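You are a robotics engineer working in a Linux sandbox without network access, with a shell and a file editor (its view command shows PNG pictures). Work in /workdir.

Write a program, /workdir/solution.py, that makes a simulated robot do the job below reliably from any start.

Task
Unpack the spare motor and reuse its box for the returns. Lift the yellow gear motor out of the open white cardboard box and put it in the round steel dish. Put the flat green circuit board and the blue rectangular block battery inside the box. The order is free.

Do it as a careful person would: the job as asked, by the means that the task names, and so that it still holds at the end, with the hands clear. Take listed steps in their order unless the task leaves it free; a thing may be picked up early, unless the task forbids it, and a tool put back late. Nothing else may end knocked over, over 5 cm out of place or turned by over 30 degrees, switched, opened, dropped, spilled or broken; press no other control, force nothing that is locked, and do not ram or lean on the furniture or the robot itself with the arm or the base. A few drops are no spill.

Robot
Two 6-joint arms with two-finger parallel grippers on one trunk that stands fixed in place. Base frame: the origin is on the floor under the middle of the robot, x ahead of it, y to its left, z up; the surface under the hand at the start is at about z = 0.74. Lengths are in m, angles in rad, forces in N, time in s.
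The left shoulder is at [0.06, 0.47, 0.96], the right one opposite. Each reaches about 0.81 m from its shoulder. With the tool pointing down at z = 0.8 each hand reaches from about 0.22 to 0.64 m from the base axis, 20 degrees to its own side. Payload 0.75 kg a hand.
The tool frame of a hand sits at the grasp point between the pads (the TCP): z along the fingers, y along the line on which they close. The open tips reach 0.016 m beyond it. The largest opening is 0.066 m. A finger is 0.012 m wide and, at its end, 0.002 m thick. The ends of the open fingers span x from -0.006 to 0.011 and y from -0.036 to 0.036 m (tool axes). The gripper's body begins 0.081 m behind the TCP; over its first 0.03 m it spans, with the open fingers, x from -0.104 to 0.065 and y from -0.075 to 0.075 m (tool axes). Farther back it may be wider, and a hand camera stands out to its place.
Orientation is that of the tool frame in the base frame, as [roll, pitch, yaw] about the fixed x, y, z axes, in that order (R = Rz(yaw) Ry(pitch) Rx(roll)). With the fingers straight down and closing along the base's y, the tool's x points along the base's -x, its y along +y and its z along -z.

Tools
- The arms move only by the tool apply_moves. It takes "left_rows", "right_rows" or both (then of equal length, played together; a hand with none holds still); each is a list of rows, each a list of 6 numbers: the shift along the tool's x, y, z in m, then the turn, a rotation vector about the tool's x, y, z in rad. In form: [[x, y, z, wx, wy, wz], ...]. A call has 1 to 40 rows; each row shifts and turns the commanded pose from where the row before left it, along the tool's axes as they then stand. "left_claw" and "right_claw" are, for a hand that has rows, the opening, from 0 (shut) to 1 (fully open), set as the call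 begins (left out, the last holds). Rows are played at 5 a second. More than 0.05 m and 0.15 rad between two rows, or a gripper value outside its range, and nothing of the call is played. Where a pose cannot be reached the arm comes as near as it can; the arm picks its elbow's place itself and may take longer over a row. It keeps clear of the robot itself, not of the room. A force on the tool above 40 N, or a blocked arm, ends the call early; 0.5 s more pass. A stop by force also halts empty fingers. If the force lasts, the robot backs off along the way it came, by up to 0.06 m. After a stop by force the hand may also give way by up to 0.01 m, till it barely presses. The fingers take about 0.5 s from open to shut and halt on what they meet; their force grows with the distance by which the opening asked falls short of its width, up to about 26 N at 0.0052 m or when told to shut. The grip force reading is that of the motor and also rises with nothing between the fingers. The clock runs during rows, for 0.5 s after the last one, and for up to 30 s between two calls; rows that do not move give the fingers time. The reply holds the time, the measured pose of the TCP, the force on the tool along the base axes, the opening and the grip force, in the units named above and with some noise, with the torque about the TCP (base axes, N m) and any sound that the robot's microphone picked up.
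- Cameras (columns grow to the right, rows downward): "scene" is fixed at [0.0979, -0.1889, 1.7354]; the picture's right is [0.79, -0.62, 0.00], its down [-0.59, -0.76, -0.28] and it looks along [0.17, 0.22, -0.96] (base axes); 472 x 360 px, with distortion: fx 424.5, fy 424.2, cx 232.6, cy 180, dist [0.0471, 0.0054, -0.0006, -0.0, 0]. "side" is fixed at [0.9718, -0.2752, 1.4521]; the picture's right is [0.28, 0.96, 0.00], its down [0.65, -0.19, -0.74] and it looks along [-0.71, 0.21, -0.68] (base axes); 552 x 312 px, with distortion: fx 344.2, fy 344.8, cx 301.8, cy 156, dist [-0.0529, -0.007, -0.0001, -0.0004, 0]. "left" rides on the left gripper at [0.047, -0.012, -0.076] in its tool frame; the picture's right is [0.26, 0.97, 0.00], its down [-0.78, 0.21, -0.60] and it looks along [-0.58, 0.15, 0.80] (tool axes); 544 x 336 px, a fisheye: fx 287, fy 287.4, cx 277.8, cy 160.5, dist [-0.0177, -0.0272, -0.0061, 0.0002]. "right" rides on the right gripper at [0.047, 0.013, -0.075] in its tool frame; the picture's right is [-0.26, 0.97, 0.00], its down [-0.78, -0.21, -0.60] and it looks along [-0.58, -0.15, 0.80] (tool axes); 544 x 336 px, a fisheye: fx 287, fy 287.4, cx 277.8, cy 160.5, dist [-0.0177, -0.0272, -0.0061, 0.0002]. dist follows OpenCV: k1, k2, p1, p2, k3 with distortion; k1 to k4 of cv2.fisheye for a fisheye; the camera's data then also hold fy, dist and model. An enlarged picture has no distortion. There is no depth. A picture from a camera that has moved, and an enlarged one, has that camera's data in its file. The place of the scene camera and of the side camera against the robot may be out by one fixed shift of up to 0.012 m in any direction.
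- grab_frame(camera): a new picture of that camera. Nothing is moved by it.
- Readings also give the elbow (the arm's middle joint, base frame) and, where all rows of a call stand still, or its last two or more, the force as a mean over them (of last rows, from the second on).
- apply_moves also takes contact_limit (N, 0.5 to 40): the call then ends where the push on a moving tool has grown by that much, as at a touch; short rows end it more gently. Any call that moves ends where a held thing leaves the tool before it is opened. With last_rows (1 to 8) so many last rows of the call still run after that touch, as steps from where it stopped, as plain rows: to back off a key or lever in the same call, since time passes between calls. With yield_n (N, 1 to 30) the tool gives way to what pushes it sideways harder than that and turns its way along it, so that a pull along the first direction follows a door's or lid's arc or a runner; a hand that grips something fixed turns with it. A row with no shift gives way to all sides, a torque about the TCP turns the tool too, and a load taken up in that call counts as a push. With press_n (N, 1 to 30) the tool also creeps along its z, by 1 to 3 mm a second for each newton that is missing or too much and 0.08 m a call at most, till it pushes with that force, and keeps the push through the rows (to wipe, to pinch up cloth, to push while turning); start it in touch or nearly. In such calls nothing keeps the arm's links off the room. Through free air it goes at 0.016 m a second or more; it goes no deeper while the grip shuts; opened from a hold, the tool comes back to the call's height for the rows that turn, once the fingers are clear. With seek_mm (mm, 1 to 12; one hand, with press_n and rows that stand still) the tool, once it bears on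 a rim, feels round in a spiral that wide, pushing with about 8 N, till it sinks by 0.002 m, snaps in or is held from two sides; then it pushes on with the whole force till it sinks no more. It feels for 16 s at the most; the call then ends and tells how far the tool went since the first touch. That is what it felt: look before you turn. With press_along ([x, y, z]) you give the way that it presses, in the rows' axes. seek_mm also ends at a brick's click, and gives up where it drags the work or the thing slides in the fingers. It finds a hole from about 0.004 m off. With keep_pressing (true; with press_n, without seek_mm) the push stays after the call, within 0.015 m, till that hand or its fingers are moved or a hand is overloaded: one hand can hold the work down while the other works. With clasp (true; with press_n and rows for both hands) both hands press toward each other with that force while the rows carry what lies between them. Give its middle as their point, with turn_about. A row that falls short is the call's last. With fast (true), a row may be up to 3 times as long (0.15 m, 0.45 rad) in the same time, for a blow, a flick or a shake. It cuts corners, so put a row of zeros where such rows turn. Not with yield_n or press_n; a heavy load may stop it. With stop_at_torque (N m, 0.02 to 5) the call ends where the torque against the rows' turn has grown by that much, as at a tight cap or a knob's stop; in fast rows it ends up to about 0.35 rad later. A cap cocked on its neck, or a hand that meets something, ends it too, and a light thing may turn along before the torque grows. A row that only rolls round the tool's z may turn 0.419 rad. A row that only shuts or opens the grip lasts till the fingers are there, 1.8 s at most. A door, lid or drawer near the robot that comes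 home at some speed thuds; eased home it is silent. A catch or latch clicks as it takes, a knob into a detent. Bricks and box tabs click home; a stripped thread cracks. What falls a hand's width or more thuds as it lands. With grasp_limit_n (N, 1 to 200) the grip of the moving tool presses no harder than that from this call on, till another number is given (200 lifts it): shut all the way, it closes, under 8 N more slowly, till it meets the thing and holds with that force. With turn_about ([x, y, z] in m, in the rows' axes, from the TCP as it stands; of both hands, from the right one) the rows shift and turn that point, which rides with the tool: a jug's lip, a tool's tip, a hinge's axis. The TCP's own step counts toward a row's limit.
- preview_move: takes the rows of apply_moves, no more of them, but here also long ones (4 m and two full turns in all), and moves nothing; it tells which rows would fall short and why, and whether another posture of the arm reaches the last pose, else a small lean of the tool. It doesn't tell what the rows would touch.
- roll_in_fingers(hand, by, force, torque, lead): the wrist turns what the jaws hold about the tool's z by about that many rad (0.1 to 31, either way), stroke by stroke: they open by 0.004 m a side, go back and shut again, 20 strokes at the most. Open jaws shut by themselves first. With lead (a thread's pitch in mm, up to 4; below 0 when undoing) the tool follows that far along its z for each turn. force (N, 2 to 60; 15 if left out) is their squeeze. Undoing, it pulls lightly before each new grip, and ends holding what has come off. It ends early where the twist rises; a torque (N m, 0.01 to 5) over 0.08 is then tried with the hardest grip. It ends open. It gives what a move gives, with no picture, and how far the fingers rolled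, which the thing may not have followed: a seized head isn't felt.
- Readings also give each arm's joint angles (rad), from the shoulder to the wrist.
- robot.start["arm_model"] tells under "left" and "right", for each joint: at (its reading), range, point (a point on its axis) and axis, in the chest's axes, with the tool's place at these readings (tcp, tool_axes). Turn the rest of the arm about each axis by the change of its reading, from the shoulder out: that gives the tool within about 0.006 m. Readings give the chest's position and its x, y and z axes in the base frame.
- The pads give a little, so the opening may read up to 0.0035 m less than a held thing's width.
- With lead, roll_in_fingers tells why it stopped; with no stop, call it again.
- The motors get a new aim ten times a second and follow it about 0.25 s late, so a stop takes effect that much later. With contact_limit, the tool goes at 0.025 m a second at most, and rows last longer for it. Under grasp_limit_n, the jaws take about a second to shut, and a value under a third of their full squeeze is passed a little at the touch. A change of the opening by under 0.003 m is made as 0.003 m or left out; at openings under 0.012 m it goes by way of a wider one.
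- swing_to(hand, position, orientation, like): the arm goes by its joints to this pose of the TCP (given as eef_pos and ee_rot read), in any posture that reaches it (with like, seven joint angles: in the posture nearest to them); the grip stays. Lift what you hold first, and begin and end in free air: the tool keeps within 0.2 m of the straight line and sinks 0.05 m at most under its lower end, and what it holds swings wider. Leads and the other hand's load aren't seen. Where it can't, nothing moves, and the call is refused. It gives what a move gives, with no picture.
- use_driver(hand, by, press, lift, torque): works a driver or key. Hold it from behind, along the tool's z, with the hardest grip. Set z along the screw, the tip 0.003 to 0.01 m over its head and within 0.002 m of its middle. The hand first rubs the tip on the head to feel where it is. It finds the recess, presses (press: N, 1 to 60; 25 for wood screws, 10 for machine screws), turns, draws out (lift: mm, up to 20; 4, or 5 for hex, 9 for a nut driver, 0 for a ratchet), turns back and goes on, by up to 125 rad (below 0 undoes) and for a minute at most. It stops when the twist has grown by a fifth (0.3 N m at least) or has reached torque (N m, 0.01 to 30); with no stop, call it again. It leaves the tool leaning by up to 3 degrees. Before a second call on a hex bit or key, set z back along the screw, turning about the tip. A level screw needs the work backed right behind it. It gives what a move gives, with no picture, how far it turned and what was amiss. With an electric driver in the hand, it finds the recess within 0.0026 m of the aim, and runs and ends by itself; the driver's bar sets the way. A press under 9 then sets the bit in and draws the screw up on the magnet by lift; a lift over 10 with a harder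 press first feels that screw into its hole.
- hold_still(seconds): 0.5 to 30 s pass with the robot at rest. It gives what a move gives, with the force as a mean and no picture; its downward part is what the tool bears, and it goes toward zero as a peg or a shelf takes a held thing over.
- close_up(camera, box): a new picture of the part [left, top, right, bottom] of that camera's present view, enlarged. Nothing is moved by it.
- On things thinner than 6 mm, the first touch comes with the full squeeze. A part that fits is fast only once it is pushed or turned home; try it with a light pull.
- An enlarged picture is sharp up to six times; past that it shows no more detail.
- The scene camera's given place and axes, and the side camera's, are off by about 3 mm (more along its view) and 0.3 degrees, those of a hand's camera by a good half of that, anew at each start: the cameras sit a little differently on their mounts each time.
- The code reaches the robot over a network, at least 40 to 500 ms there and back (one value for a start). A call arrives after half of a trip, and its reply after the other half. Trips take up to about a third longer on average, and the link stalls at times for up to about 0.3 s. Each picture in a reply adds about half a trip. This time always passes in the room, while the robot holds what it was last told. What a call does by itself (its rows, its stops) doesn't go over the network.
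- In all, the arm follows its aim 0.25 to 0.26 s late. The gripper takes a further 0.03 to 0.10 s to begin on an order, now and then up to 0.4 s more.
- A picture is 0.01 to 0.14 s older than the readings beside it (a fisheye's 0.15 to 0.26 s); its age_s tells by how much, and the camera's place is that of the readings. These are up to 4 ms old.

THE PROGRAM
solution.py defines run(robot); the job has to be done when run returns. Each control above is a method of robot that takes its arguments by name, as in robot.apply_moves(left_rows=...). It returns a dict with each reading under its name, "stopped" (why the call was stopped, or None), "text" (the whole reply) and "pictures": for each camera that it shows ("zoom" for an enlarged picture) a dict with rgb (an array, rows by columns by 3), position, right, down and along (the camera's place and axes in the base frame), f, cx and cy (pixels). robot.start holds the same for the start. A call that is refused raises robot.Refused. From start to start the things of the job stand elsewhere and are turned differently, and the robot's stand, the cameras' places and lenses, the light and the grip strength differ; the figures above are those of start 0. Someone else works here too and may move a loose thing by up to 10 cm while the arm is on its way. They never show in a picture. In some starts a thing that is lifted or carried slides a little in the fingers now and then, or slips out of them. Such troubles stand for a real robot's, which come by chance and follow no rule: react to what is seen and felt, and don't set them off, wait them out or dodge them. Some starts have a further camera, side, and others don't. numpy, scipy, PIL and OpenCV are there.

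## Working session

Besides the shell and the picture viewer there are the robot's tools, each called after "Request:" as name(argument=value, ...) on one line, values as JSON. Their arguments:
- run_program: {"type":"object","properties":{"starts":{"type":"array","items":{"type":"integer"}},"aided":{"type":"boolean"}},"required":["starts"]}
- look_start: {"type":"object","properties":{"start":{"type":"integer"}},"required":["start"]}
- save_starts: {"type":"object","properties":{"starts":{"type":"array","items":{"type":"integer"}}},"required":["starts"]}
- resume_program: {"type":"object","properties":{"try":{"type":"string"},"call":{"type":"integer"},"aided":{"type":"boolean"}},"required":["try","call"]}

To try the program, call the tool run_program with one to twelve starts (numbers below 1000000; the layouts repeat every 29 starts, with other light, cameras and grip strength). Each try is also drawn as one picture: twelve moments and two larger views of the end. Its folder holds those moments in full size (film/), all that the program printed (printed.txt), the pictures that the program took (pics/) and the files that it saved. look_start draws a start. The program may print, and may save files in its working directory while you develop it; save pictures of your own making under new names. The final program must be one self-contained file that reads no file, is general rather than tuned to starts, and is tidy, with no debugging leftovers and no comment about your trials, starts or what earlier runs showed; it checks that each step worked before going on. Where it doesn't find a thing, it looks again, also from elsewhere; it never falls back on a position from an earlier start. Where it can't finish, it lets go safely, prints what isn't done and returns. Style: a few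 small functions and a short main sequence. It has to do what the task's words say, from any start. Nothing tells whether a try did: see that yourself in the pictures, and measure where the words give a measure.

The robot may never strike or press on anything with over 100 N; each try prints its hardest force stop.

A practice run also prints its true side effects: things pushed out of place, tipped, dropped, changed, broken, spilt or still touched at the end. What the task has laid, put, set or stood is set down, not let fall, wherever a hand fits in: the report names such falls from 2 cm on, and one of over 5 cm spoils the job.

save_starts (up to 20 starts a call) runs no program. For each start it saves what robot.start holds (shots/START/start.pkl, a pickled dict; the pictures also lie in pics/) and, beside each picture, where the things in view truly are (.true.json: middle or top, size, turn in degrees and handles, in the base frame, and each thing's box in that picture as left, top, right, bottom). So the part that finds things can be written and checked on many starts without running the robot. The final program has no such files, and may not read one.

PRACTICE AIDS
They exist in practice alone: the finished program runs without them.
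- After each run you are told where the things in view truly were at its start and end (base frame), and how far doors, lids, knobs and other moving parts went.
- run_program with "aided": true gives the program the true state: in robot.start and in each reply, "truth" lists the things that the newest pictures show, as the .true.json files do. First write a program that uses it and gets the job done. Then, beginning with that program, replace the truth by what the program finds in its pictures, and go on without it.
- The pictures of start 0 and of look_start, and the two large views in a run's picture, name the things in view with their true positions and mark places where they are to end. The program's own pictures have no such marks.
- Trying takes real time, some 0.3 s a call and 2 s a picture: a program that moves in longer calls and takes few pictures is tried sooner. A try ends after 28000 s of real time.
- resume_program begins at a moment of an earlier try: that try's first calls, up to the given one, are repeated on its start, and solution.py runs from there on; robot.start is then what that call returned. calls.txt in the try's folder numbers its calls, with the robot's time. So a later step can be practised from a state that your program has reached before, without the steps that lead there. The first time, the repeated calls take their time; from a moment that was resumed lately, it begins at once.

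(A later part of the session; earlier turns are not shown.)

```bash
cd /workdir/dev; cat p1_see.py p2_find.py
```

```text
import copy

import cv2
import numpy as np
from scipy.ndimage import map_coordinates
from scipy.spatial.transform import Rotation

TABLE = 0.74
AREA = np.array([[0.10, -0.62], [0.80, 0.62]])  # the part of the bench that is mapped
CELL = 0.001                                    # side of a map cell
UP = np.array([0.0, 0.0, 1.0])
RANDOM = np.random.default_rng(0)


# ---------------------------------------------------------------- geometry

def frame(position=(0, 0, 0), turn=(0, 0, 0)):
    """A pose as a 4x4 matrix, from a position and a rotation vector (or stacks of them)."""
    position, turn = np.broadcast_arrays(np.asarray(position, float), np.asarray(turn, float))
    pose = np.zeros(position.shape[:-1] + (4, 4))
    pose[..., :3, :3] = Rotation.from_rotvec(turn.copy()).as_matrix()
    pose[..., :3, 3] = position
    pose[..., 3, 3] = 1
    return pose


def apply(pose, points):
    return points @ np.swapaxes(pose[..., :3, :3], -1, -2) + pose[..., None, :3, 3]


def turn_of(matrix):
    return Rotation.from_matrix(matrix[:3, :3]).as_rotvec()


def nudged(pose, twist):
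    """The pose shifted and turned about its own origin, both along the base's axes."""
    moved = frame(turn=twist[3:]) @ pose
    moved[:3, 3] = pose[:3, 3] + twist[:3]
    return moved


def twist_between(a, b):
    return np.r_[b[:3, 3] - a[:3, 3], turn_of(b[:3, :3] @ a[:3, :3].T)]


def heading(vector):
    return np.arctan2(vector[..., 1], vector[..., 0])


def wrap(angle, period=2 * np.pi):
    return (angle + period / 2) % period - period / 2


def hand_pose(position, yaw, tilt=0.0, roll=0.0):
    """Fingers down, the camera looking toward yaw, the tips tilted that way and rolled sideways."""
    roll, tilt, yaw = (np.multiply.outer(angle, axis) for angle, axis in zip((roll, np.pi - tilt, yaw), np.eye(3)))
    return frame(position, yaw) @ frame(turn=tilt) @ frame(turn=roll)


def block(size, middle=(0, 0, 0)):
    signs = np.array([[x, y, z] for x in (-1, 1) for y in (-1, 1) for z in (-1, 1)])
    return signs * np.asarray(size) / 2 + middle


def finger(width, side):
    """Points on the edges of one finger, in the tool frame."""
    sections = ((0.016, -0.005, 0.009, 0.002), (-0.006, -0.013, 0.017, 0.012), (-0.028, -0.020, 0.024, 0.022),
                (-0.045, -0.026, 0.029, 0.026), (-0.058, -0.026, 0.029, 0.026), (-0.072, -0.026, 0.029, 0.026))
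    return np.array([[x, side * (width / 2 + y), z]
                     for z, low, high, thick in sections for x in (low, high) for y in (0, thick)])


# ---------------------------------------------------------------- pictures

def blur(image, sigma):
    return cv2.GaussianBlur(image, (0, 0), sigma)


def ramp(values, low, high):
    return np.clip((values - low) / (high - low), 0, 1)


class View:
    """A picture without distortion, with the camera's pose and colours measured against the wood."""

    def __init__(self, rgb, seen, lens, pose):
        self.rgb, self.seen, self.lens, self.pose = rgb, seen.astype(np.float32), lens, pose
        log = np.log(blur(rgb.astype(np.float32), 0.7) + 6)
        red, blue, light = log[..., 0] - log[..., 1], log[..., 2] - log[..., 1], log[..., 1]
        wood = seen & (abs(red - 0.25) < 0.2) & (abs(blue + 0.45) < 0.25) & (light > 4.2)
        if wood.sum() < 500:
            usual = (0.21, -0.35, 5.0)
        else:
            usual = [np.median(channel[wood]) for channel in (red, blue, light)]
        self.red, self.blue, self.light = red - usual[0], blue - usual[1], light - usual[2]
        self.wood = ramp(np.hypot(self.red / 1.5, self.blue), 0.17, 0.11) * ramp(self.light, -1.3, -1.0)

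    def project(self, points):
        local = (points - self.pose[:3, 3]) @ self.pose[:3, :3]
        return self.lens[0] * local[..., :2] / np.maximum(local[..., 2:], 0.003) + self.lens[1:]

    def sample(self, image, points):
        pixels = self.project(points)
        return map_coordinates(image, [pixels[..., 1], pixels[..., 0]], order=1)

    def plan(self, image, z=TABLE, low=AREA[0], high=AREA[1], cell=CELL):
        """The image as it falls on the level z; rows run along x, columns along y."""
        x, y = (np.arange(round((b - a) / cell)) * cell + a for a, b in zip(low, high))
        points = np.stack(np.broadcast_arrays(x[:, None], y, z), -1)
        pixels = np.clip(self.project(points), -9, 9999).astype(np.float32)
        return cv2.remap(image.astype(np.float32), pixels[..., 0], pixels[..., 1], cv2.INTER_LINEAR)

    def masked(self, points, inside=False, margin=7):
        """The view without what lies behind the solid with these corners, or with that alone."""
        hull = cv2.convexHull(np.clip(self.project(points), -9999, 9999).astype(np.int32))
        mask = cv2.fillConvexPoly(np.full_like(self.seen, not inside), hull, int(inside))
        view = copy.copy(self)
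        view.seen = self.seen * cv2.polylines(mask, [hull], True, 0, 2 * margin)
        return view


def camera_pose(picture):
    axes = np.c_[picture["right"], picture["down"], picture["along"]]
    return frame(picture["position"], Rotation.from_matrix(axes).as_rotvec())


def fisheye_view(picture):
    lens = np.array([picture["f"], 340.0, 240.0])
    source = np.array([[picture["f"], 0, picture["cx"]], [0, picture["fy"], picture["cy"]], [0, 0, 1]])
    target = np.array([[lens[0], 0, lens[1]], [0, lens[0], lens[2]], [0, 0, 1]])
    u, v = cv2.fisheye.initUndistortRectifyMap(source, np.array(picture["dist"], float), np.eye(3),
                                               target, (680, 480), cv2.CV_32FC1)
    rows, columns = picture["rgb"].shape[:2]
    seen = (u > 2) & (u < columns - 3) & (v > 2) & (v < rows - 3) & (np.hypot(u - picture["cx"], v - picture["cy"]) < 272)
    rgb = cv2.remap(picture["rgb"], u, v, cv2.INTER_CUBIC, borderMode=cv2.BORDER_REPLICATE)
    return View(rgb, seen, lens, camera_pose(picture))


def scene_view(robot):
    """A sharp picture of the bench, joined from close-ups of the scene camera."""
    whole = robot.start["pictures"]["scene"]
    rows, columns = whole["rgb"].shape[:2]
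    pose = camera_pose(whole)
    parts = int(np.ceil(1050 * (pose[2, 3] - TABLE) / whole["f"]))
    lens = np.array([whole["f"], whole["cx"], whole["cy"]]) * parts
    size = (columns * parts, rows * parts)
    local = (np.mgrid[0.22:0.69:0.02, -0.48:0.53:0.02, TABLE:1:1].reshape(3, -1).T - pose[:3, 3]) @ pose[:3, :3]
    wanted = (lens[0] * local[:, :2] / local[:, 2:] + lens[1:]) // (columns, rows)
    rgb, seen = np.zeros(size[::-1] + (3,), np.uint8), np.zeros(size[::-1], bool)
    for i, j in np.unique(wanted[((wanted >= 0) & (wanted < parts)).all(1)], axis=0):
        box = np.array([i * columns, j * rows, (i + 1) * columns, (j + 1) * rows]) / parts + (-4, -3, 4, 3)
        box = np.clip(box, 0, (columns, rows) * 2).astype(int)
        tile = robot.close_up(camera="scene", box=box.tolist())["pictures"]["zoom"]
        scale = lens[0] / tile["f"]
        warp = np.array([[scale, 0, lens[1] - scale * tile["cx"]], [0, scale, lens[2] - scale * tile["cy"]]])
        inside = cv2.warpAffine(np.ones(tile["rgb"].shape[:2], np.float32), warp, size) > 0.999
        rgb[inside] = cv2.warpAffine(tile["rgb"], warp, size)[inside]
        seen |= inside
    return View(rgb, seen, lens, pose)


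# ---------------------------------------------------------------- where a hand camera truly is

def grain(view, low=AREA[0], high=AREA[1]):
    """The wood's grain in plan, at an even contrast, and where there is any."""
    light = view.plan(view.light + view.blue / 2, TABLE, low, high)
    bare = (view.plan(view.wood * view.seen, TABLE, low, high) > 0.3) & (blur(abs(light - blur(light, 2.5)), 1) < 0.07)
    bare = cv2.erode(bare.astype(np.float32), np.ones((5, 5)))
    fine = (light - blur(light * bare, 2.5) / (blur(bare, 2.5) + 1e-4)) * bare
    fine /= np.sqrt(blur(fine * fine, 8) / (blur(bare, 8) + 1e-3)) + 0.003
    return np.clip(fine, -2.5, 2.5), bare


def match_grain(view, table, search, half, stride):
    """Places where patches of the view's grain seem to lie, and how far off the table's map has them."""
    height = view.pose[2, 3] - TABLE
    middle = (view.pose[:2, 3] + 0.6 * height * view.pose[:2, 2] - AREA[0]) / CELL
    span = min(1.5 * height + 0.05, 0.3) / CELL
    low, high = (np.clip(middle + s, search, np.array(table.shape) - search).astype(int) for s in (-span, span))
    found = []
    if min(high - low) > 2 * half:
        fine, bare = grain(view, AREA[0] + low * CELL, AREA[0] + high * CELL)
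        for i in range(half, fine.shape[0] - half, stride):
            for j in range(half, fine.shape[1] - half, stride):
                patch = np.s_[i - half:i + half + 1, j - half:j + half + 1]
                if bare[patch].mean() < 0.6:
                    continue
                (x, y), wide = low + (i, j), half + search
                fit = cv2.matchTemplate(table[x - wide:x + wide + 1, y - wide:y + wide + 1], fine[patch], cv2.TM_CCORR)
                a, b = np.unravel_index(fit.argmax(), fit.shape)
                strong = fit[a, b] > 0.25 * np.sqrt((fine[patch] ** 2).sum() * fine[patch].size)
                if strong and min(a, b) > 0 and max(a, b) < 2 * search:
                    found.append([x, y, a - search + vertex(fit[a - 1:a + 2, b]), b - search + vertex(fit[a, b - 1:b + 2])])
    found = np.reshape(found, (-1, 4)) * CELL
    return np.c_[found[:, :2] + AREA[0], np.full(len(found), TABLE)], found[:, 2:]


def vertex(three):
    return (three[0] - three[2]) / (2 * (three[0] + three[2] - 2 * three[1]) - 1e-9)


def solve_camera(pose, places, shifts, tolerance):
    """The camera pose that explains most of the shifts, their number, and the pose's information matrix."""
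    if len(places) < 8:
        return pose, 0, None
    rays = places - pose[:3, 3]
    moves = [np.broadcast_to(axis, rays.shape) for axis in np.eye(3)] + [np.cross(axis, rays) for axis in np.eye(3)]
    slopes = np.stack([move[:, :2] - rays[:, :2] * move[:, 2:] / rays[:, 2:] for move in moves], -1)
    prior = np.diag([0.08] * 3 + [0.012] * 3) ** 2
    picks = RANDOM.integers(len(places), size=(600, 3))
    a, b = slopes[picks].reshape(-1, 6, 6).transpose(0, 2, 1), shifts[picks].reshape(-1, 6, 1)
    guesses = np.linalg.solve(a @ a.transpose(0, 2, 1) + prior, a @ b)[..., 0]
    misses = np.linalg.norm(np.einsum("nij,kj->kni", slopes, guesses) - shifts, axis=2)
    twist = guesses[np.maximum(0, tolerance - misses).sum(1).argmax()]
    for _ in range(6):
        weights = np.maximum(0, 1 - ((slopes @ twist - shifts) ** 2).sum(1) / tolerance ** 2)
        a = (slopes * weights[:, None, None]).reshape(-1, 6)
        twist = np.linalg.solve(a.T @ a + prior / 10, a.T @ (shifts * weights[:, None]).ravel())
    return nudged(pose, twist), int((weights > 0).sum()), (a.T @ a + prior / 10) / 0.0015 ** 2


def register(view, table, roughly_known):
    """Corrects the view's pose by the wood's grain. Returns how sure that is, or None if it failed."""
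    expected, tries = view.pose, []
    for yaw in (0,) if roughly_known else (0, 0.08, -0.08):
        view.pose = nudged(expected, np.r_[0, 0, 0, UP * yaw])
        matches = match_grain(view, table, 14 if roughly_known else 50, 18, 16)
        tries.append(solve_camera(view.pose, *matches, 0.004))
    view.pose = max(tries, key=lambda result: result[1])[0]
    for search, tolerance in ((9, 0.002), (4, 0.0012)):
        places, shifts = match_grain(view, table, search, 14, 9)
        view.pose, count, information = solve_camera(view.pose, places, shifts, tolerance)
    if count < max(30, 0.5 * len(places)):
        view.pose = expected
        return None
    return information


# ---------------------------------------------------------------- finding the things

def green(view):
    return ramp(view.red, -0.35, -0.6) * ramp(view.blue, 0.25, 0.1)


def blue(view):
    return ramp(view.blue - view.red, 0.68, 0.88) * ramp(view.blue, 0.35, 0.5)


def yellow(view):
    """Glare bleaches the motor and the wood alike, so it is measured against the wood nearby."""
    wood = view.wood * view.seen
    depth = blur(view.blue * wood, 25) / (blur(wood, 25) + 0.05) - view.blue
    hue = ramp(depth - 1.3 * np.minimum(view.red, 0), 0.18, 0.32)
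    return hue * ramp(depth, 0.02, 0.1) * ramp(view.red, -0.35, -0.25) * ramp(view.light, -1.3, -1.0)


def pale(view):
    return (1 - view.wood) * ramp(view.light, -1.1, -0.8)


def not_wood(view):
    return 1 - view.wood


class Thing:
    """A thing of the job. Its pose is that of the middle of its foot, with x along its length."""

    def __init__(self, name, colour, least, sizes, legs=0.0, bite=0.0, floor=0.0, wall=0.0):
        self.name, self.colour = name, colour
        self.least = least            # the score from which a fit counts
        self.sizes = np.array(sizes)  # of its coloured part, one for each way in which it can lie
        self.legs = legs              # how high that part is above its foot
        self.bite = bite              # how high above its foot the fingertips take it, at the least
        self.floor, self.wall = floor, wall
        self.size, self.pose, self.holder = self.sizes[0], None, None
        self.missed_at = []           # places where a hand camera has failed to see it

    def corners(self, margin=0.0, size=None):
        size = self.size if size is None else size
        if self is not DISH:
            return block(size + 2 * margin, UP * (self.legs + size[2] / 2))
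        angles = np.linspace(0, 2 * np.pi, 14, endpoint=False)
        return np.c_[np.cos(angles), np.sin(angles), 0 * angles] * (size[0] / 2 + margin) + UP * self.legs

    def bulk(self):
        """The corners of all of it."""
        corners = self.corners() * ((1.55, 1.1, 1.2) if self is MOTOR else 1)
        return np.r_[corners, corners * (0.85, 0.85, 0)]

    def misses(self, pose):
        return sum(np.linalg.norm(place - pose[:3, 3]) < 0.01 for place in self.missed_at)

    def rim(self):
        corners = self.corners()
        return apply(self.pose, corners[corners[:, 2] > corners[:, 2].max() - 0.001])

    def inside(self, points):
        """How far within its outline the points lie, seen from above, and how far under its top."""
        local, most = apply(np.linalg.inv(self.pose), points), self.bulk().max(0)
        if self is DISH:
            return most[0] - np.hypot(local[..., 0], local[..., 1]), most[2] - local[..., 2]
        return (most - abs(local))[..., :2].min(-1), most[2] - local[..., 2]


BOX = Thing("box", pale, 0.5, [(0.110, 0.090, 0.097)], floor=0.014, wall=0.002)
DISH = Thing("dish", not_wood, 0.4, [(0.153, 0.153, 0.0)], legs=0.041, floor=0.014, wall=0.02)
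BOARD = Thing("circuit board", green, 0.56, [(0.070, 0.050, 0.0016)], legs=0.008, bite=-0.002)
MOTOR = Thing("motor", yellow, 0.45, [(0.049, 0.0225, 0.019)], bite=0.005)
BATTERY = Thing("battery", blue, 0.62, [(0.0265, 0.0175, 0.046), (0.046, 0.0265, 0.0175), (0.046, 0.0175, 0.0265)], bite=0.004)
THINGS = (BOX, DISH, BOARD, MOTOR, BATTERY)
JOBS = {MOTOR: DISH, BOARD: BOX, BATTERY: BOX}


def climb(score, start, spread, rounds=9, count=160):
    """The best parameters near start, by a narrowing random search, and their score."""
    best, spread = np.array(start, float), np.array(spread, float)
    for _ in range(rounds):
        trials = best + RANDOM.normal(size=(count, len(best))) * spread * (np.arange(count) > 0)[:, None]
        values = score(trials)
        order = np.argsort(values)[::-1]
        best, spread = trials[order[0]], np.minimum(0.3 * spread + 0.6 * trials[order[:12]].std(0), 0.75 * spread)
    return best, values[order[0]]


def within_outline(view, row_sums, corners):
    """The sums of some images within the outlines of a stack of solids, and the outlines' areas."""
    pixels = view.project(corners)
    top, tall = pixels[..., 1].min(1), np.ptp(pixels[..., 1], axis=1)
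    rows = top[:, None] + tall[:, None] * (np.arange(24) + 0.5) / 24
    a, b = (pixels[:, None, index] for index in np.triu_indices(pixels.shape[1], 1))
    part = (rows[..., None] - a[..., 1]) / (b[..., 1] - a[..., 1] + 1e-9)
    columns, crossing = a[..., 0] + part * (b[..., 0] - a[..., 0]), (part >= 0) & (part <= 1)
    left, right = np.where(crossing, columns, 1e9).min(2), np.where(crossing, columns, -1e9).max(2)
    ends = [[rows, np.clip(side - 0.5, 0, view.seen.shape[1] - 1)] for side in (left, right)]
    sums = [map_coordinates(s, ends[1], order=1) - map_coordinates(s, ends[0], order=1) for s in row_sums]
    return np.array([values.mean(1) * tall for values in sums + [right - left]])


def patches(view, thing):
    """Where the thing's colour is seen, with the gaps of print and wires closed."""
    radius = int(view.lens[0] * 0.005 / (view.pose[2, 3] - TABLE)) + 1
    kernel = cv2.getStructuringElement(cv2.MORPH_ELLIPSE, (2 * radius + 1, 2 * radius + 1))
    return cv2.morphologyEx((thing.colour(view) * view.seen).astype(np.float32), cv2.MORPH_CLOSE, kernel) * view.seen


def outline_score(view, thing, colour, on_wood):
    """A function that tells for a stack of poses how well the colour fills the thing's outline and no more."""
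    solid = on_wood * not_wood(view) * view.seen
    filling = np.maximum(colour, solid) if thing is BATTERY else colour  # much of the battery is label
    images = (colour, filling, np.maximum(filling, 0.3 * solid), view.seen)
    row_sums = [np.cumsum(image, axis=1, dtype=float) for image in images]

    def score(poses, size):
        inner, outer = (within_outline(view, row_sums, apply(poses, thing.corners(m, size))) for m in (0, 0.005))
        coloured, filled, _, seen, area = inner
        _, _, spilt, ring_seen, ring = np.maximum(outer - inner, 0)
        inside = np.minimum(coloured / (0.15 * seen + 1), 1) * filled / (0.8 * seen + 0.2 * area + 1)
        return inside - (1.5 * spilt + 0.15 * (ring - ring_seen)) / (0.8 * ring_seen + 0.2 * ring + 1)
    return score


def standing(params, level):
    x, y, yaw = np.moveaxis(params, -1, 0)
    return frame(np.stack([x, y, 0 * x + level], -1), np.multiply.outer(yaw, UP))


def blobs(view, thing, colour, level):
    """Places in plan where a patch of the thing's size stands out, the clearest first."""
    cell = 0.003
    image = view.plan(blur(colour, 1.0), level + thing.legs + thing.size[2] / 2, cell=cell)
    sigma = thing.sizes[0, :2].mean() / 3.3 / cell
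    peaks = blur(image, sigma) - blur(image, 2 * sigma)
    cells = np.argwhere((peaks > 0.04) & (peaks == cv2.dilate(peaks, np.ones((9, 9)))))
    return cells[np.argsort(-peaks[tuple(cells.T)])] * cell + AREA[0]


def outline_fits(view, thing, holder, near):
    """Scores, poses and sizes with which the thing's outline fits, on the table or in the holder."""
    level = TABLE + (holder.floor if holder else 0)
    colour = patches(view, thing)
    score, fits = outline_score(view, thing, colour, holder is None), []
    places = [p for p in blobs(view, thing, colour, level) if near is None or np.linalg.norm(p - near[:2]) < 0.13]
    for place in places[:6]:
        for size in thing.sizes:
            def at(params):
                return score(standing(params, level), size)
            yaws = (0,) if thing is DISH else np.arange(3) * np.pi / 3
            params, value = max((climb(at, [*place, yaw], [size[0] / 7, size[0] / 7, 0.35], 4, 60) for yaw in yaws),
                                key=lambda fit: fit[1])
            if value > 0.15:
                params, value = climb(at, params, [0.002, 0.002, 0.08], 7, 80)
                fits.append((value + 0.15 * bool(holder), standing(params, level), size, holder))
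    return fits


def rim_score(view, thing):
    """A function that tells for a stack of poses how clearly the rim of the box or the dish shows there."""
    if thing is BOX:
        along = np.linspace(-0.92, 0.92, 16)
        unit = np.concatenate([np.c_[along, 0 * along + side, 0 * along][:, axes]
                               for side in (-1, 1) for axes in ([0, 1, 2], [1, 0, 2])])
        points, outward = unit * (BOX.size / 2 - 0.001) + UP * BOX.size[2], 0.0022 * np.fix(unit)
    else:
        unit = Rotation.from_rotvec(np.outer(np.arange(64) * np.pi / 32, UP)).apply([1, 0, 0])
        points, outward = unit * 0.074 + UP * DISH.legs, 0.003 * unit
    tone = view.light - 2 * view.blue * (thing is DISH)

    def score(poses):
        inside, on, outside, beside = (apply(poses, points + off) for off in (-outward, 0, outward, np.cross(UP, 2 * outward) - outward))
        inner, rim, outer, other = (view.sample(tone, p) / 0.35 for p in (inside, on, outside, beside))
        if thing is BOX:
            paler = np.maximum(view.sample(view.blue, on) - view.sample(view.blue, outside), 0) / 0.35
            clear = (np.tanh(rim - inner) + np.tanh(rim - outer + paler)) / 2
        else:
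            clear = np.tanh(abs(outer - inner)) - np.tanh(abs(other - inner))
        seen = view.sample(view.seen, inside) * view.sample(view.seen, outside)
        return (clear * seen * (1 - view.sample(view.wood, inside))).sum(1) / (0.75 * seen.sum(1) + 0.25 * len(unit))
    return score


def fit_rim(view, thing, pose, turns=(0, 0, np.pi / 2, np.pi / 2), spread=0.005):
    score, start = rim_score(view, thing), np.r_[pose[:2, 3], heading(pose[:3, 0])]

    def at(params):
        return score(standing(params, TABLE)) - 0.002 * (((params - start)[:, :2] / spread) ** 2).sum(1)
    params, value = max((climb(at, start + (0, 0, turn), [spread, spread, 20 * spread], 9, 250) for turn in turns),
                        key=lambda fit: fit[1])
    return value, standing(params, TABLE)


def motor_middle(view, gearbox):
    """Where to grasp the motor: beside its plug, toward the end that the red wire runs to."""
    spots = np.mgrid[-0.045:0.046:0.0015, -0.016:0.017:0.0015, 0.019:1:1].reshape(3, -1).T
    wire = view.sample(ramp(view.red, 0.3, 0.6) * view.seen, apply(gearbox, spots))
    return gearbox @ frame((0.017 * np.tanh(6 * wire @ np.clip(spots[:, 0] / 0.015, -1, 1) / (wire.sum() + 2)), 0, 0))


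def all_fits(view, thing, near=None):
    fits = []
    for holder in (BOX, DISH):
        if holder.pose is not None and thing not in (BOX, holder):
            if thing is not DISH:
                fits += outline_fits(view.masked(holder.rim(), inside=True, margin=2), thing, holder, near)
            view = view.masked(apply(holder.pose, holder.corners()), margin=2)
    fits += outline_fits(view, thing, None, near)
    if thing in (BOX, DISH):
        fits = [fit_rim(view, thing, fit[1]) + fit[2:] for fit in fits]
    return fits


def locate(view, thing, near=None):
    """Sets the thing's pose by this view, and returns whether it shows there."""
    def credit(fit):
        if near is None:
            return fit[0] - 0.07 * thing.misses(fit[1])
        return fit[0] + 0.15 * (np.linalg.norm(fit[1][:2, 3] - near[:2]) < thing.size[0] / 2)
    fits = sorted(all_fits(view, thing, near), key=credit, reverse=True)
    dbg('   locate', thing.name, [(round(f[0], 2), f[1][:2, 3].round(3).tolist(), f[3] and f[3].name) for f in fits[:3]])  #D
    if not fits or credit(fits[0]) < thing.least:
        return False
    _, thing.pose, thing.size, thing.holder = fits[0]
    if thing is MOTOR:
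        thing.pose = motor_middle(view, thing.pose)
    compare(thing)  #D
    return True


def follow(view, thing):
    """Refines the thing's pose by a hand camera's view, and returns whether it is still about there."""
    if thing in JOBS:
        return locate(view, thing, thing.pose[:3, 3])
    value, pose = fit_rim(view, thing, thing.pose, (0, 0), 0.0025)
    dbg('   rim', thing.name, round(value, 2), (twist_between(thing.pose, pose) * [1e3, 1e3, 0, 0, 0, 57.3])[[0, 1, 5]].round(1))  #D
    if value > 0.7 * thing.least:
        thing.pose = pose
    compare(thing)  #D
    return thing.pose is pose or thing.misses(thing.pose) > 0  # a survey since has found it in the same place


def shows_inside(view, thing, holder):
    """Whether a good part of the thing's colour shows within the holder's rim."""
    view = view.masked(holder.rim(), inside=True, margin=2)
    area = view.plan(thing.colour(view) * view.seen, TABLE + 0.02).sum() * CELL ** 2
    dbg('   inside', thing.name, round(area / np.prod(thing.sizes[0, :2]), 2))  #D
    return area > 0.15 * np.prod(thing.sizes[0, :2])
```

```bash
cd /workdir/dev; cat p3_arm.py p4_plan.py
```

```text
# ---------------------------------------------------------------- an arm

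class Trouble(Exception):
    """A step didn't go as planned."""


class Arm:
    """One arm. All poses are true ones; the error of its readings is learnt from what its camera sees."""

    REACH = 0.577  # from shoulder to wrist; any straighter and the joints' friction reads as a push
    # How large the errors may be: joint zeros, sag of shoulder and elbow, the map's place,
    # and the camera's place on the hand.
    SPREAD = np.r_[0.02, 0.01, 0.015, 0.06, 0.02, 0.03, 0.04, 0.04, 0.008, 0.008, 0.002, [0.005] * 3,
                   [0.0018] * 3, [0.003] * 3]

    def __init__(self, robot, side):
        model = robot.start["arm_model"][side]
        shoulder, elbow, wrist = np.array(model["point"])[[1, 3, 5]]
        self.robot, self.side, self.reading = robot, side, robot.start
        self.shoulder = shoulder + robot.start["chest position"]
        self.upper, self.fore, self.hand = np.linalg.norm(np.diff([shoulder, elbow, wrist, model["tcp"]], axis=0), axis=1)
        self.errors, self.rest = np.zeros(len(self.SPREAD)), np.zeros(6)
        self.normal, self.evidence = np.diag(self.SPREAD ** -2.0), np.zeros(len(self.SPREAD))
        self.looks = 0
        self.load, self.hold = None, None  # the thing in the fingers, and its pose in the tool frame

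    @property
    def width(self):
        return self.reading[self.side + "_grip_width"]

    @property
    def read_pose(self):
        turn = Rotation.from_euler("xyz", self.reading[self.side + "_ee_rot"]).as_rotvec()
        return frame(self.reading[self.side + "_eef_pos"], turn)

    @property
    def pose(self):
        return nudged(self.read_pose, self.offset(self.read_pose))

    def solids(self):
        """The fingers and their load, in the tool frame."""
        load = [apply(self.hold, self.load.bulk() * 1.1)] if self.load else []
        return [finger(self.width, -1), finger(self.width, 1)] + load

    def wrist(self, pose):
        return pose[..., :3, 3] - self.hand * pose[..., :3, 2]

    def slopes(self, pose):
        """How each of the errors shifts and turns the hand at this pose."""
        tcp, wrist = pose[:3, 3], self.wrist(pose)
        out = wrist - self.shoulder
        span = min(np.linalg.norm(out), self.upper + self.fore)
        across = np.cross(UP, out) / np.hypot(*out[:2])
        lift = np.arccos(min(1, (self.upper ** 2 + span ** 2 - self.fore ** 2) / (2 * self.upper * span)))
        elbow = self.shoulder + Rotation.from_rotvec(-lift * across).apply(out) * self.upper / np.linalg.norm(out)
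        fore = (wrist - elbow) / np.linalg.norm(wrist - elbow)
        bend = np.cross(fore, pose[:3, 2])
        axes = np.array([UP, across, across, fore, bend / (np.linalg.norm(bend) + 1e-6), pose[:3, 2]])
        joints = np.r_[np.cross(axes, tcp - [self.shoulder, self.shoulder, elbow, wrist, wrist, wrist]).T, axes.T]
        sag = joints[:, 1:3] * [np.hypot(*out[:2]), np.hypot(*(wrist - elbow)[:2])]
        return np.c_[joints, sag, np.eye(6), np.kron(np.eye(2), pose[:3, :3])]

    def offset(self, read):
        return self.slopes(read)[:, :-6] @ self.errors[:-6] + self.rest

    def as_read(self, pose):
        read = pose
        for _ in range(3):
            read = nudged(pose, -self.offset(read))
        return read

    def stretch(self, pose):
        return np.linalg.norm(self.wrist(pose) - self.shoulder - self.errors[8:11], axis=-1)

    def leaning(self, pose):
        """The pose, with the fingers leaning outward if that is needed to reach it."""
        across = np.cross(pose[:3, 3] - self.shoulder, UP)
        for _ in range(50):
            if self.stretch(pose) <= self.REACH:
                break
            pose = nudged(pose, np.r_[0, 0, 0, 0.015 * across / np.linalg.norm(across)])
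        return pose

    def look(self, table):
        """A view from the hand camera; it also refines what is known of the arm's errors."""
        picture = self.robot.grab_frame(camera=self.side)["pictures"][self.side]
        view, read = fisheye_view(picture), self.read_pose
        expected = self.pose  #D
        mount, slopes = np.linalg.inv(read) @ view.pose, self.slopes(read)
        view.pose = nudged(read, slopes @ self.errors + self.rest) @ mount
        for solid in self.solids():
            view = view.masked(apply(self.pose, solid))
        information = register(view, table, self.looks > 1)
        if information is not None:
            measured = twist_between(read, view.pose @ np.linalg.inv(mount))
            lever = np.eye(6)
            lever[:3, 3:] = np.cross(np.eye(3), read[:3, 3] - view.pose[:3, 3]).T
            noise = lever @ np.linalg.inv(information) @ lever.T + np.diag([0.0002] * 3 + [0.0007] * 3) ** 2
            unmodelled = np.diag([0.0005] * 3 + [0.0015] * 3) ** 2
            weight = np.linalg.inv(noise + unmodelled)
            self.normal += slopes.T @ weight @ slopes
            self.evidence += slopes.T @ weight @ measured
            self.errors = np.linalg.solve(self.normal, self.evidence)
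            self.rest = unmodelled @ weight @ (measured - slopes @ self.errors)
            self.looks += 1
        dbg('   look', len(_LOG) - 1, self.side, information is not None, (twist_between(expected, self.pose) * ([1e3] * 3 + [57.3] * 3)).round(1))  #D
        return view

    def play(self, poses, still=2, width=None, **options):
        """Plays the steps from the present reading through these poses (as read), with the fingers so wide."""
        if width is not None:
            options[self.side + "_claw"] = min(width / 0.066, 1.0)
        path = [self.read_pose] + poses
        steps = [np.linalg.inv(a) @ b for a, b in zip(path, path[1:])]
        rows = [np.r_[step[:3, 3], turn_of(step)].tolist() for step in steps] + [[0.0] * 6] * still
        for first in range(0, len(rows), 40):
            self.reading = self.robot.apply_moves(**{self.side + "_rows": rows[first:first + 40]}, **options)
            stopped = self.reading["stopped"]
            if self.load and (self.width < 0.008 or "left the tool" in str(stopped)):
                stopped, self.load = f"the {self.load.name} slipped out of the fingers", None
            if stopped:
                raise Trouble(stopped)

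    def grip(self, width):
        self.play([], 3, width)

    def step(self, goal, pace=0.03, **options):
        """One move on a straight line for the wrist; the hand turns the way that its last joint allows."""
        ends = [self.read_pose, self.as_read(goal)]
        wrists = [self.wrist(pose) for pose in ends]
        outward = [heading(wrist - self.shoulder) for wrist in wrists]
        yaws = [out + wrap(heading(pose[:3, 1]) - np.pi / 2 - out) for pose, out in zip(ends, outward)]
        leans = [turn_of(frame(turn=-UP * yaw) @ pose @ hand_pose((0, 0, 0), 0).T) for pose, yaw in zip(ends, yaws)]
        turning = abs(yaws[1] - yaws[0]) + np.linalg.norm(leans[1] - leans[0])
        length = np.linalg.norm(wrists[1] - wrists[0]) + self.hand * np.linalg.norm(leans[1] - leans[0])
        poses = []
        for part in np.linspace(0, 1, int(max(length / pace, turning / 0.13)) + 2)[1:]:
            wrist, yaw, lean = (a + part * (b - a) for a, b in (wrists, yaws, leans))
            pose = frame(wrist, UP * yaw) @ frame(turn=lean) @ hand_pose((0, 0, 0), 0)
            poses.append(pose @ frame((0, 0, self.hand)))
        self.play(poses, **options)
        dbg('     ', len(_LOG) - 1, self.side, 'to', goal[:3, 3].round(3), 'miss', (twist_between(goal, self.pose) * ([1e3] * 3 + [57.3] * 3)).round(1), self.reading[self.side + '_ft_force'], self.width, round(self.stretch(goal), 3))  #D

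    def take_up_slack(self):
        """Before a lift: loads the shoulder up to its friction, so that the fingers don't swing inward."""
        across = np.cross(self.pose[:3, 3] - self.shoulder, UP)
        self.play([frame(self.shoulder, 0.04 * across / np.linalg.norm(across)) @ frame(-self.shoulder) @ self.read_pose], 0)

    def distance(self, goal):
        return np.linalg.norm(goal[:3, 3] - self.pose[:3, 3])

    def miss(self, goal):
        return max(self.distance(goal), 0.07 * np.linalg.norm(twist_between(self.pose, goal)[3:]))

    def move(self, goal, within=0.012, tries=3, **options):
        """Steps to the goal till the friction's lag is made up."""
        for _ in range(tries):
            self.step(goal, **options)
            if self.miss(goal) < within:
                break


# ---------------------------------------------------------------- choosing the hand's poses

GRID = 0.004                         # side of a cell of the clutter map
PAD = np.array([0.002, 0.0, 0.012])  # between the ends of the pads, in the tool frame
BODY = np.concatenate([grid.reshape(3, -1).T for grid in (  # the underside of the gripper and its cameras
    np.mgrid[-0.022:0.022:3j, -0.075:0.075:11j, -0.078:0:1j],
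    np.mgrid[0.04:0.064:2j, -0.03:0.03:5j, -0.069:0:1j],
    np.mgrid[-0.12:-0.05:4j, -0.025:0.025:3j, -0.085:0:1j])])
BODY = np.r_[BODY, BODY - (0, 0, 0.045)]                    # and the way on which it comes
BEAM = (0.187, 0.845)                # x and z of the upper front edge of the robot's own beam


def clutter_map(view):
    """Guessed heights of what stands around, from its width; the floor beside the bench counts as clutter."""
    free = (view.wood * view.seen > 0.5).astype(np.uint8)
    for thing in THINGS:
        if thing.pose is not None:
            cv2.fillConvexPoly(free, cv2.convexHull(view.project(apply(thing.pose, thing.bulk() * 1.1)).astype(np.int32)), 1)
    taken = cv2.morphologyEx((view.plan(free, cell=GRID) < 0.5).astype(np.uint8), cv2.MORPH_CLOSE, np.ones((2, 2)))
    heights = np.minimum(cv2.distanceTransform(taken, cv2.DIST_L2, 3) * 2 * GRID, 0.05)
    return blur(cv2.dilate(heights, np.ones((9, 9))) * taken, 0.8)


def on_map(image, points):
    return map_coordinates(image, np.moveaxis((points[..., :2] - AREA[0]) / GRID, -1, 0), order=1, mode="nearest")


def opening(thing, holder):
    """How wide the fingers open around the thing; the box's walls leave them little room."""
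    return min(thing.size[1] + 0.02, 0.052 if holder is BOX else 0.066)


def hand_cost(bench, arm, hands, thing, holder):
    """How bad each of a stack of hand poses is for work on the thing, on the table or in the holder."""
    width = opening(thing, holder)
    points = apply(hands, np.r_[finger(width, -1), finger(width, 1), BODY])
    depth = np.maximum(TABLE - 0.002 - points[..., 2], np.maximum((BEAM - points[..., ::2]).min(-1), 0))
    if holder is None:
        depth += 0.25 * np.maximum(TABLE + on_map(bench.clutter, points) - points[..., 2], 0)
    for other in THINGS:
        if other.pose is not None and other is not thing and other.holder is None:
            within, under = other.inside(points)
            deep = np.minimum(other.wall - within, under) if other is holder else np.minimum(within, under) + 0.008
            depth = np.maximum(depth, deep)
    stretch = arm.stretch(hands)
    twisted = abs(wrap(heading(hands[..., :3, 1]) - np.pi / 2 - heading(arm.wrist(hands) - arm.shoulder)))
    return (depth.max(-1) / 0.003 + depth.sum(-1) / 0.04
            + (np.maximum(stretch - 0.555, 0) / 0.025) ** 2 + np.maximum(stretch - arm.REACH, 0) / 0.001
            + (twisted / 3) ** 2 + 30 * np.maximum(twisted - 2.8, 0))


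def tips_at(width, height, along, across, yaw, tilt, roll):
    """Hand poses in a thing's frame, with the lowest fingertip at this height above its foot."""
    hands = hand_pose((0, 0, 0), yaw, tilt, roll)
    lowest = apply(hands, np.r_[finger(width, -1), finger(width, 1)])[..., 2].min(-1)
    pad = hands[..., :3, :3] @ PAD
    hands[..., :3, 3] = np.stack([along - pad[..., 0], across - pad[..., 1], height - lowest], -1)
    return hands


def grasps(thing, params):
    return tips_at(thing.size[1], max(thing.bite, thing.size[2] - 0.032), *np.moveaxis(params, -1, 0))


def best_grasp(bench, arm, thing, yaw, skew=0.06):
    """The cost and the hand's pose, in the thing's frame, of the best grasp from about this yaw."""
    ideal = np.array([0, 0, yaw, 0, 0])
    slack = np.array([0.012, 0.002, skew, 0.45, 0.04] if thing is BOARD else [0.003, 0.002, skew, 0.45, 0.08])

    def score(params):
        steep = 40 * np.maximum(abs(params[:, 3] - 0.3) - 0.42, 0)
        hands = thing.pose @ grasps(thing, params)
        return -(((params - ideal) / slack) ** 2).sum(1) - steep - hand_cost(bench, arm, hands, thing, thing.holder)
    params, value = climb(score, ideal, np.minimum(slack, 0.6), 12, 250)
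    return -value, grasps(thing, params)


def set_down_poses(thing, params, level):
    """Poses of the thing from x, y, yaw, height and lean; and the cost of its drop or of pressing it level."""
    poses = frame(turn=np.c_[params[:, 4:], 0 * params[:, 0]]) @ standing(params[:, :3] * (0, 0, 1), 0)
    pressed = np.maximum(-apply(poses, thing.bulk())[..., 2].min(-1) - params[:, 3], 0)
    poses[:, :3, 3] = np.c_[params[:, :2], level + params[:, 3]]
    lean = np.linalg.norm(params[:, 4:], axis=1)
    return poses, (params[:, 3] ** 2 + pressed ** 2) / 0.01 ** 2 + lean ** 2 * (thing.size[2] / 0.007 + 1) + (lean / 0.42) ** 4


def best_delivery(bench, arm, thing, hold, holder):
    """The cost and the hand's pose, in the holder's frame, of the best way to set the thing down in it."""
    middle = np.r_[holder.pose[:2, 3], heading(holder.pose[:3, 0]) + np.pi / 2]
    level = TABLE + holder.floor - thing.legs + 0.006 * any(other.holder is holder for other in THINGS if other is not thing)
    slack = np.array([0.004, 0.004, 0.05] if holder is BOX else [0.012, 0.012, 9.0])

    def score(params):
        poses, cost = set_down_poses(thing, params, level)
        off = params[:, :3] - middle
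        off[:, 2] = wrap(off[:, 2], np.pi)
        jut = np.maximum(holder.wall + 0.003 - holder.inside(apply(poses, thing.bulk()))[0].min(-1), 0) / 0.002
        return -cost - jut - ((off / slack) ** 2).sum(1) - hand_cost(bench, arm, poses @ np.linalg.inv(hold), thing, holder)
    spread = [*np.minimum(slack, 0.8), 0.004, 0.15, 0.15]
    params, value = max((climb(score, [*middle + (0, 0, turn), 0.003, 0, 0], spread, 14, 250) for turn in (0, np.pi)),
                        key=lambda fit: fit[1])
    return -value, np.linalg.inv(holder.pose) @ set_down_poses(thing, params[None], level)[0][0] @ np.linalg.inv(hold)


def best_relay(bench, arm, taker, thing):
    """The hand's pose for setting its load down on a free spot where the taker can grasp it from straight above."""
    room = cv2.distanceTransform((bench.clutter < 0.003).astype(np.uint8), cv2.DIST_L2, 3) * GRID
    upright = grasps(thing, np.array([[0, 0, 0, 0, 0], [0, 0, np.pi, 0, 0]]))

    def score(params):
        poses, cost = set_down_poses(thing, params, TABLE)
        spots, corners = standing(params[:, :3], TABLE), apply(poses, thing.bulk())
        gap = on_map(room, corners).min(-1)
        for other in THINGS:
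            if other.pose is not None and other is not thing:
                gap = np.minimum(gap, -other.inside(corners)[0].max(-1))
        cost = 3 * cost + (np.maximum(0.05 - gap, 0) / 0.018) ** 2
        cost += 4 * sum(np.linalg.norm(params[:, :2] - end[:2, 3], axis=1) for end in (arm.pose, JOBS[thing].pose) if end is not None)
        cost += np.minimum(*(hand_cost(bench, taker, spots @ grasp, thing, None) for grasp in upright))
        return -cost - hand_cost(bench, arm, poses @ np.linalg.inv(arm.hold), thing, None)
    starts = RANDOM.uniform([0.17, -0.35, -np.pi, 0, 0, 0], [0.55, 0.35, np.pi, 0, 0, 0], (3000, 6))
    params, value = max((climb(score, start, [0.02, 0.02, 0.3, 0.001, 0.08, 0.08], 9, 120)
                         for start in starts[np.argsort(-score(starts))[:5]]), key=lambda fit: fit[1])
    dbg('  relay', round(-value, 1), params.round(3))  #D
    return set_down_poses(thing, params[None], TABLE)[0][0] @ np.linalg.inv(arm.hold)
```

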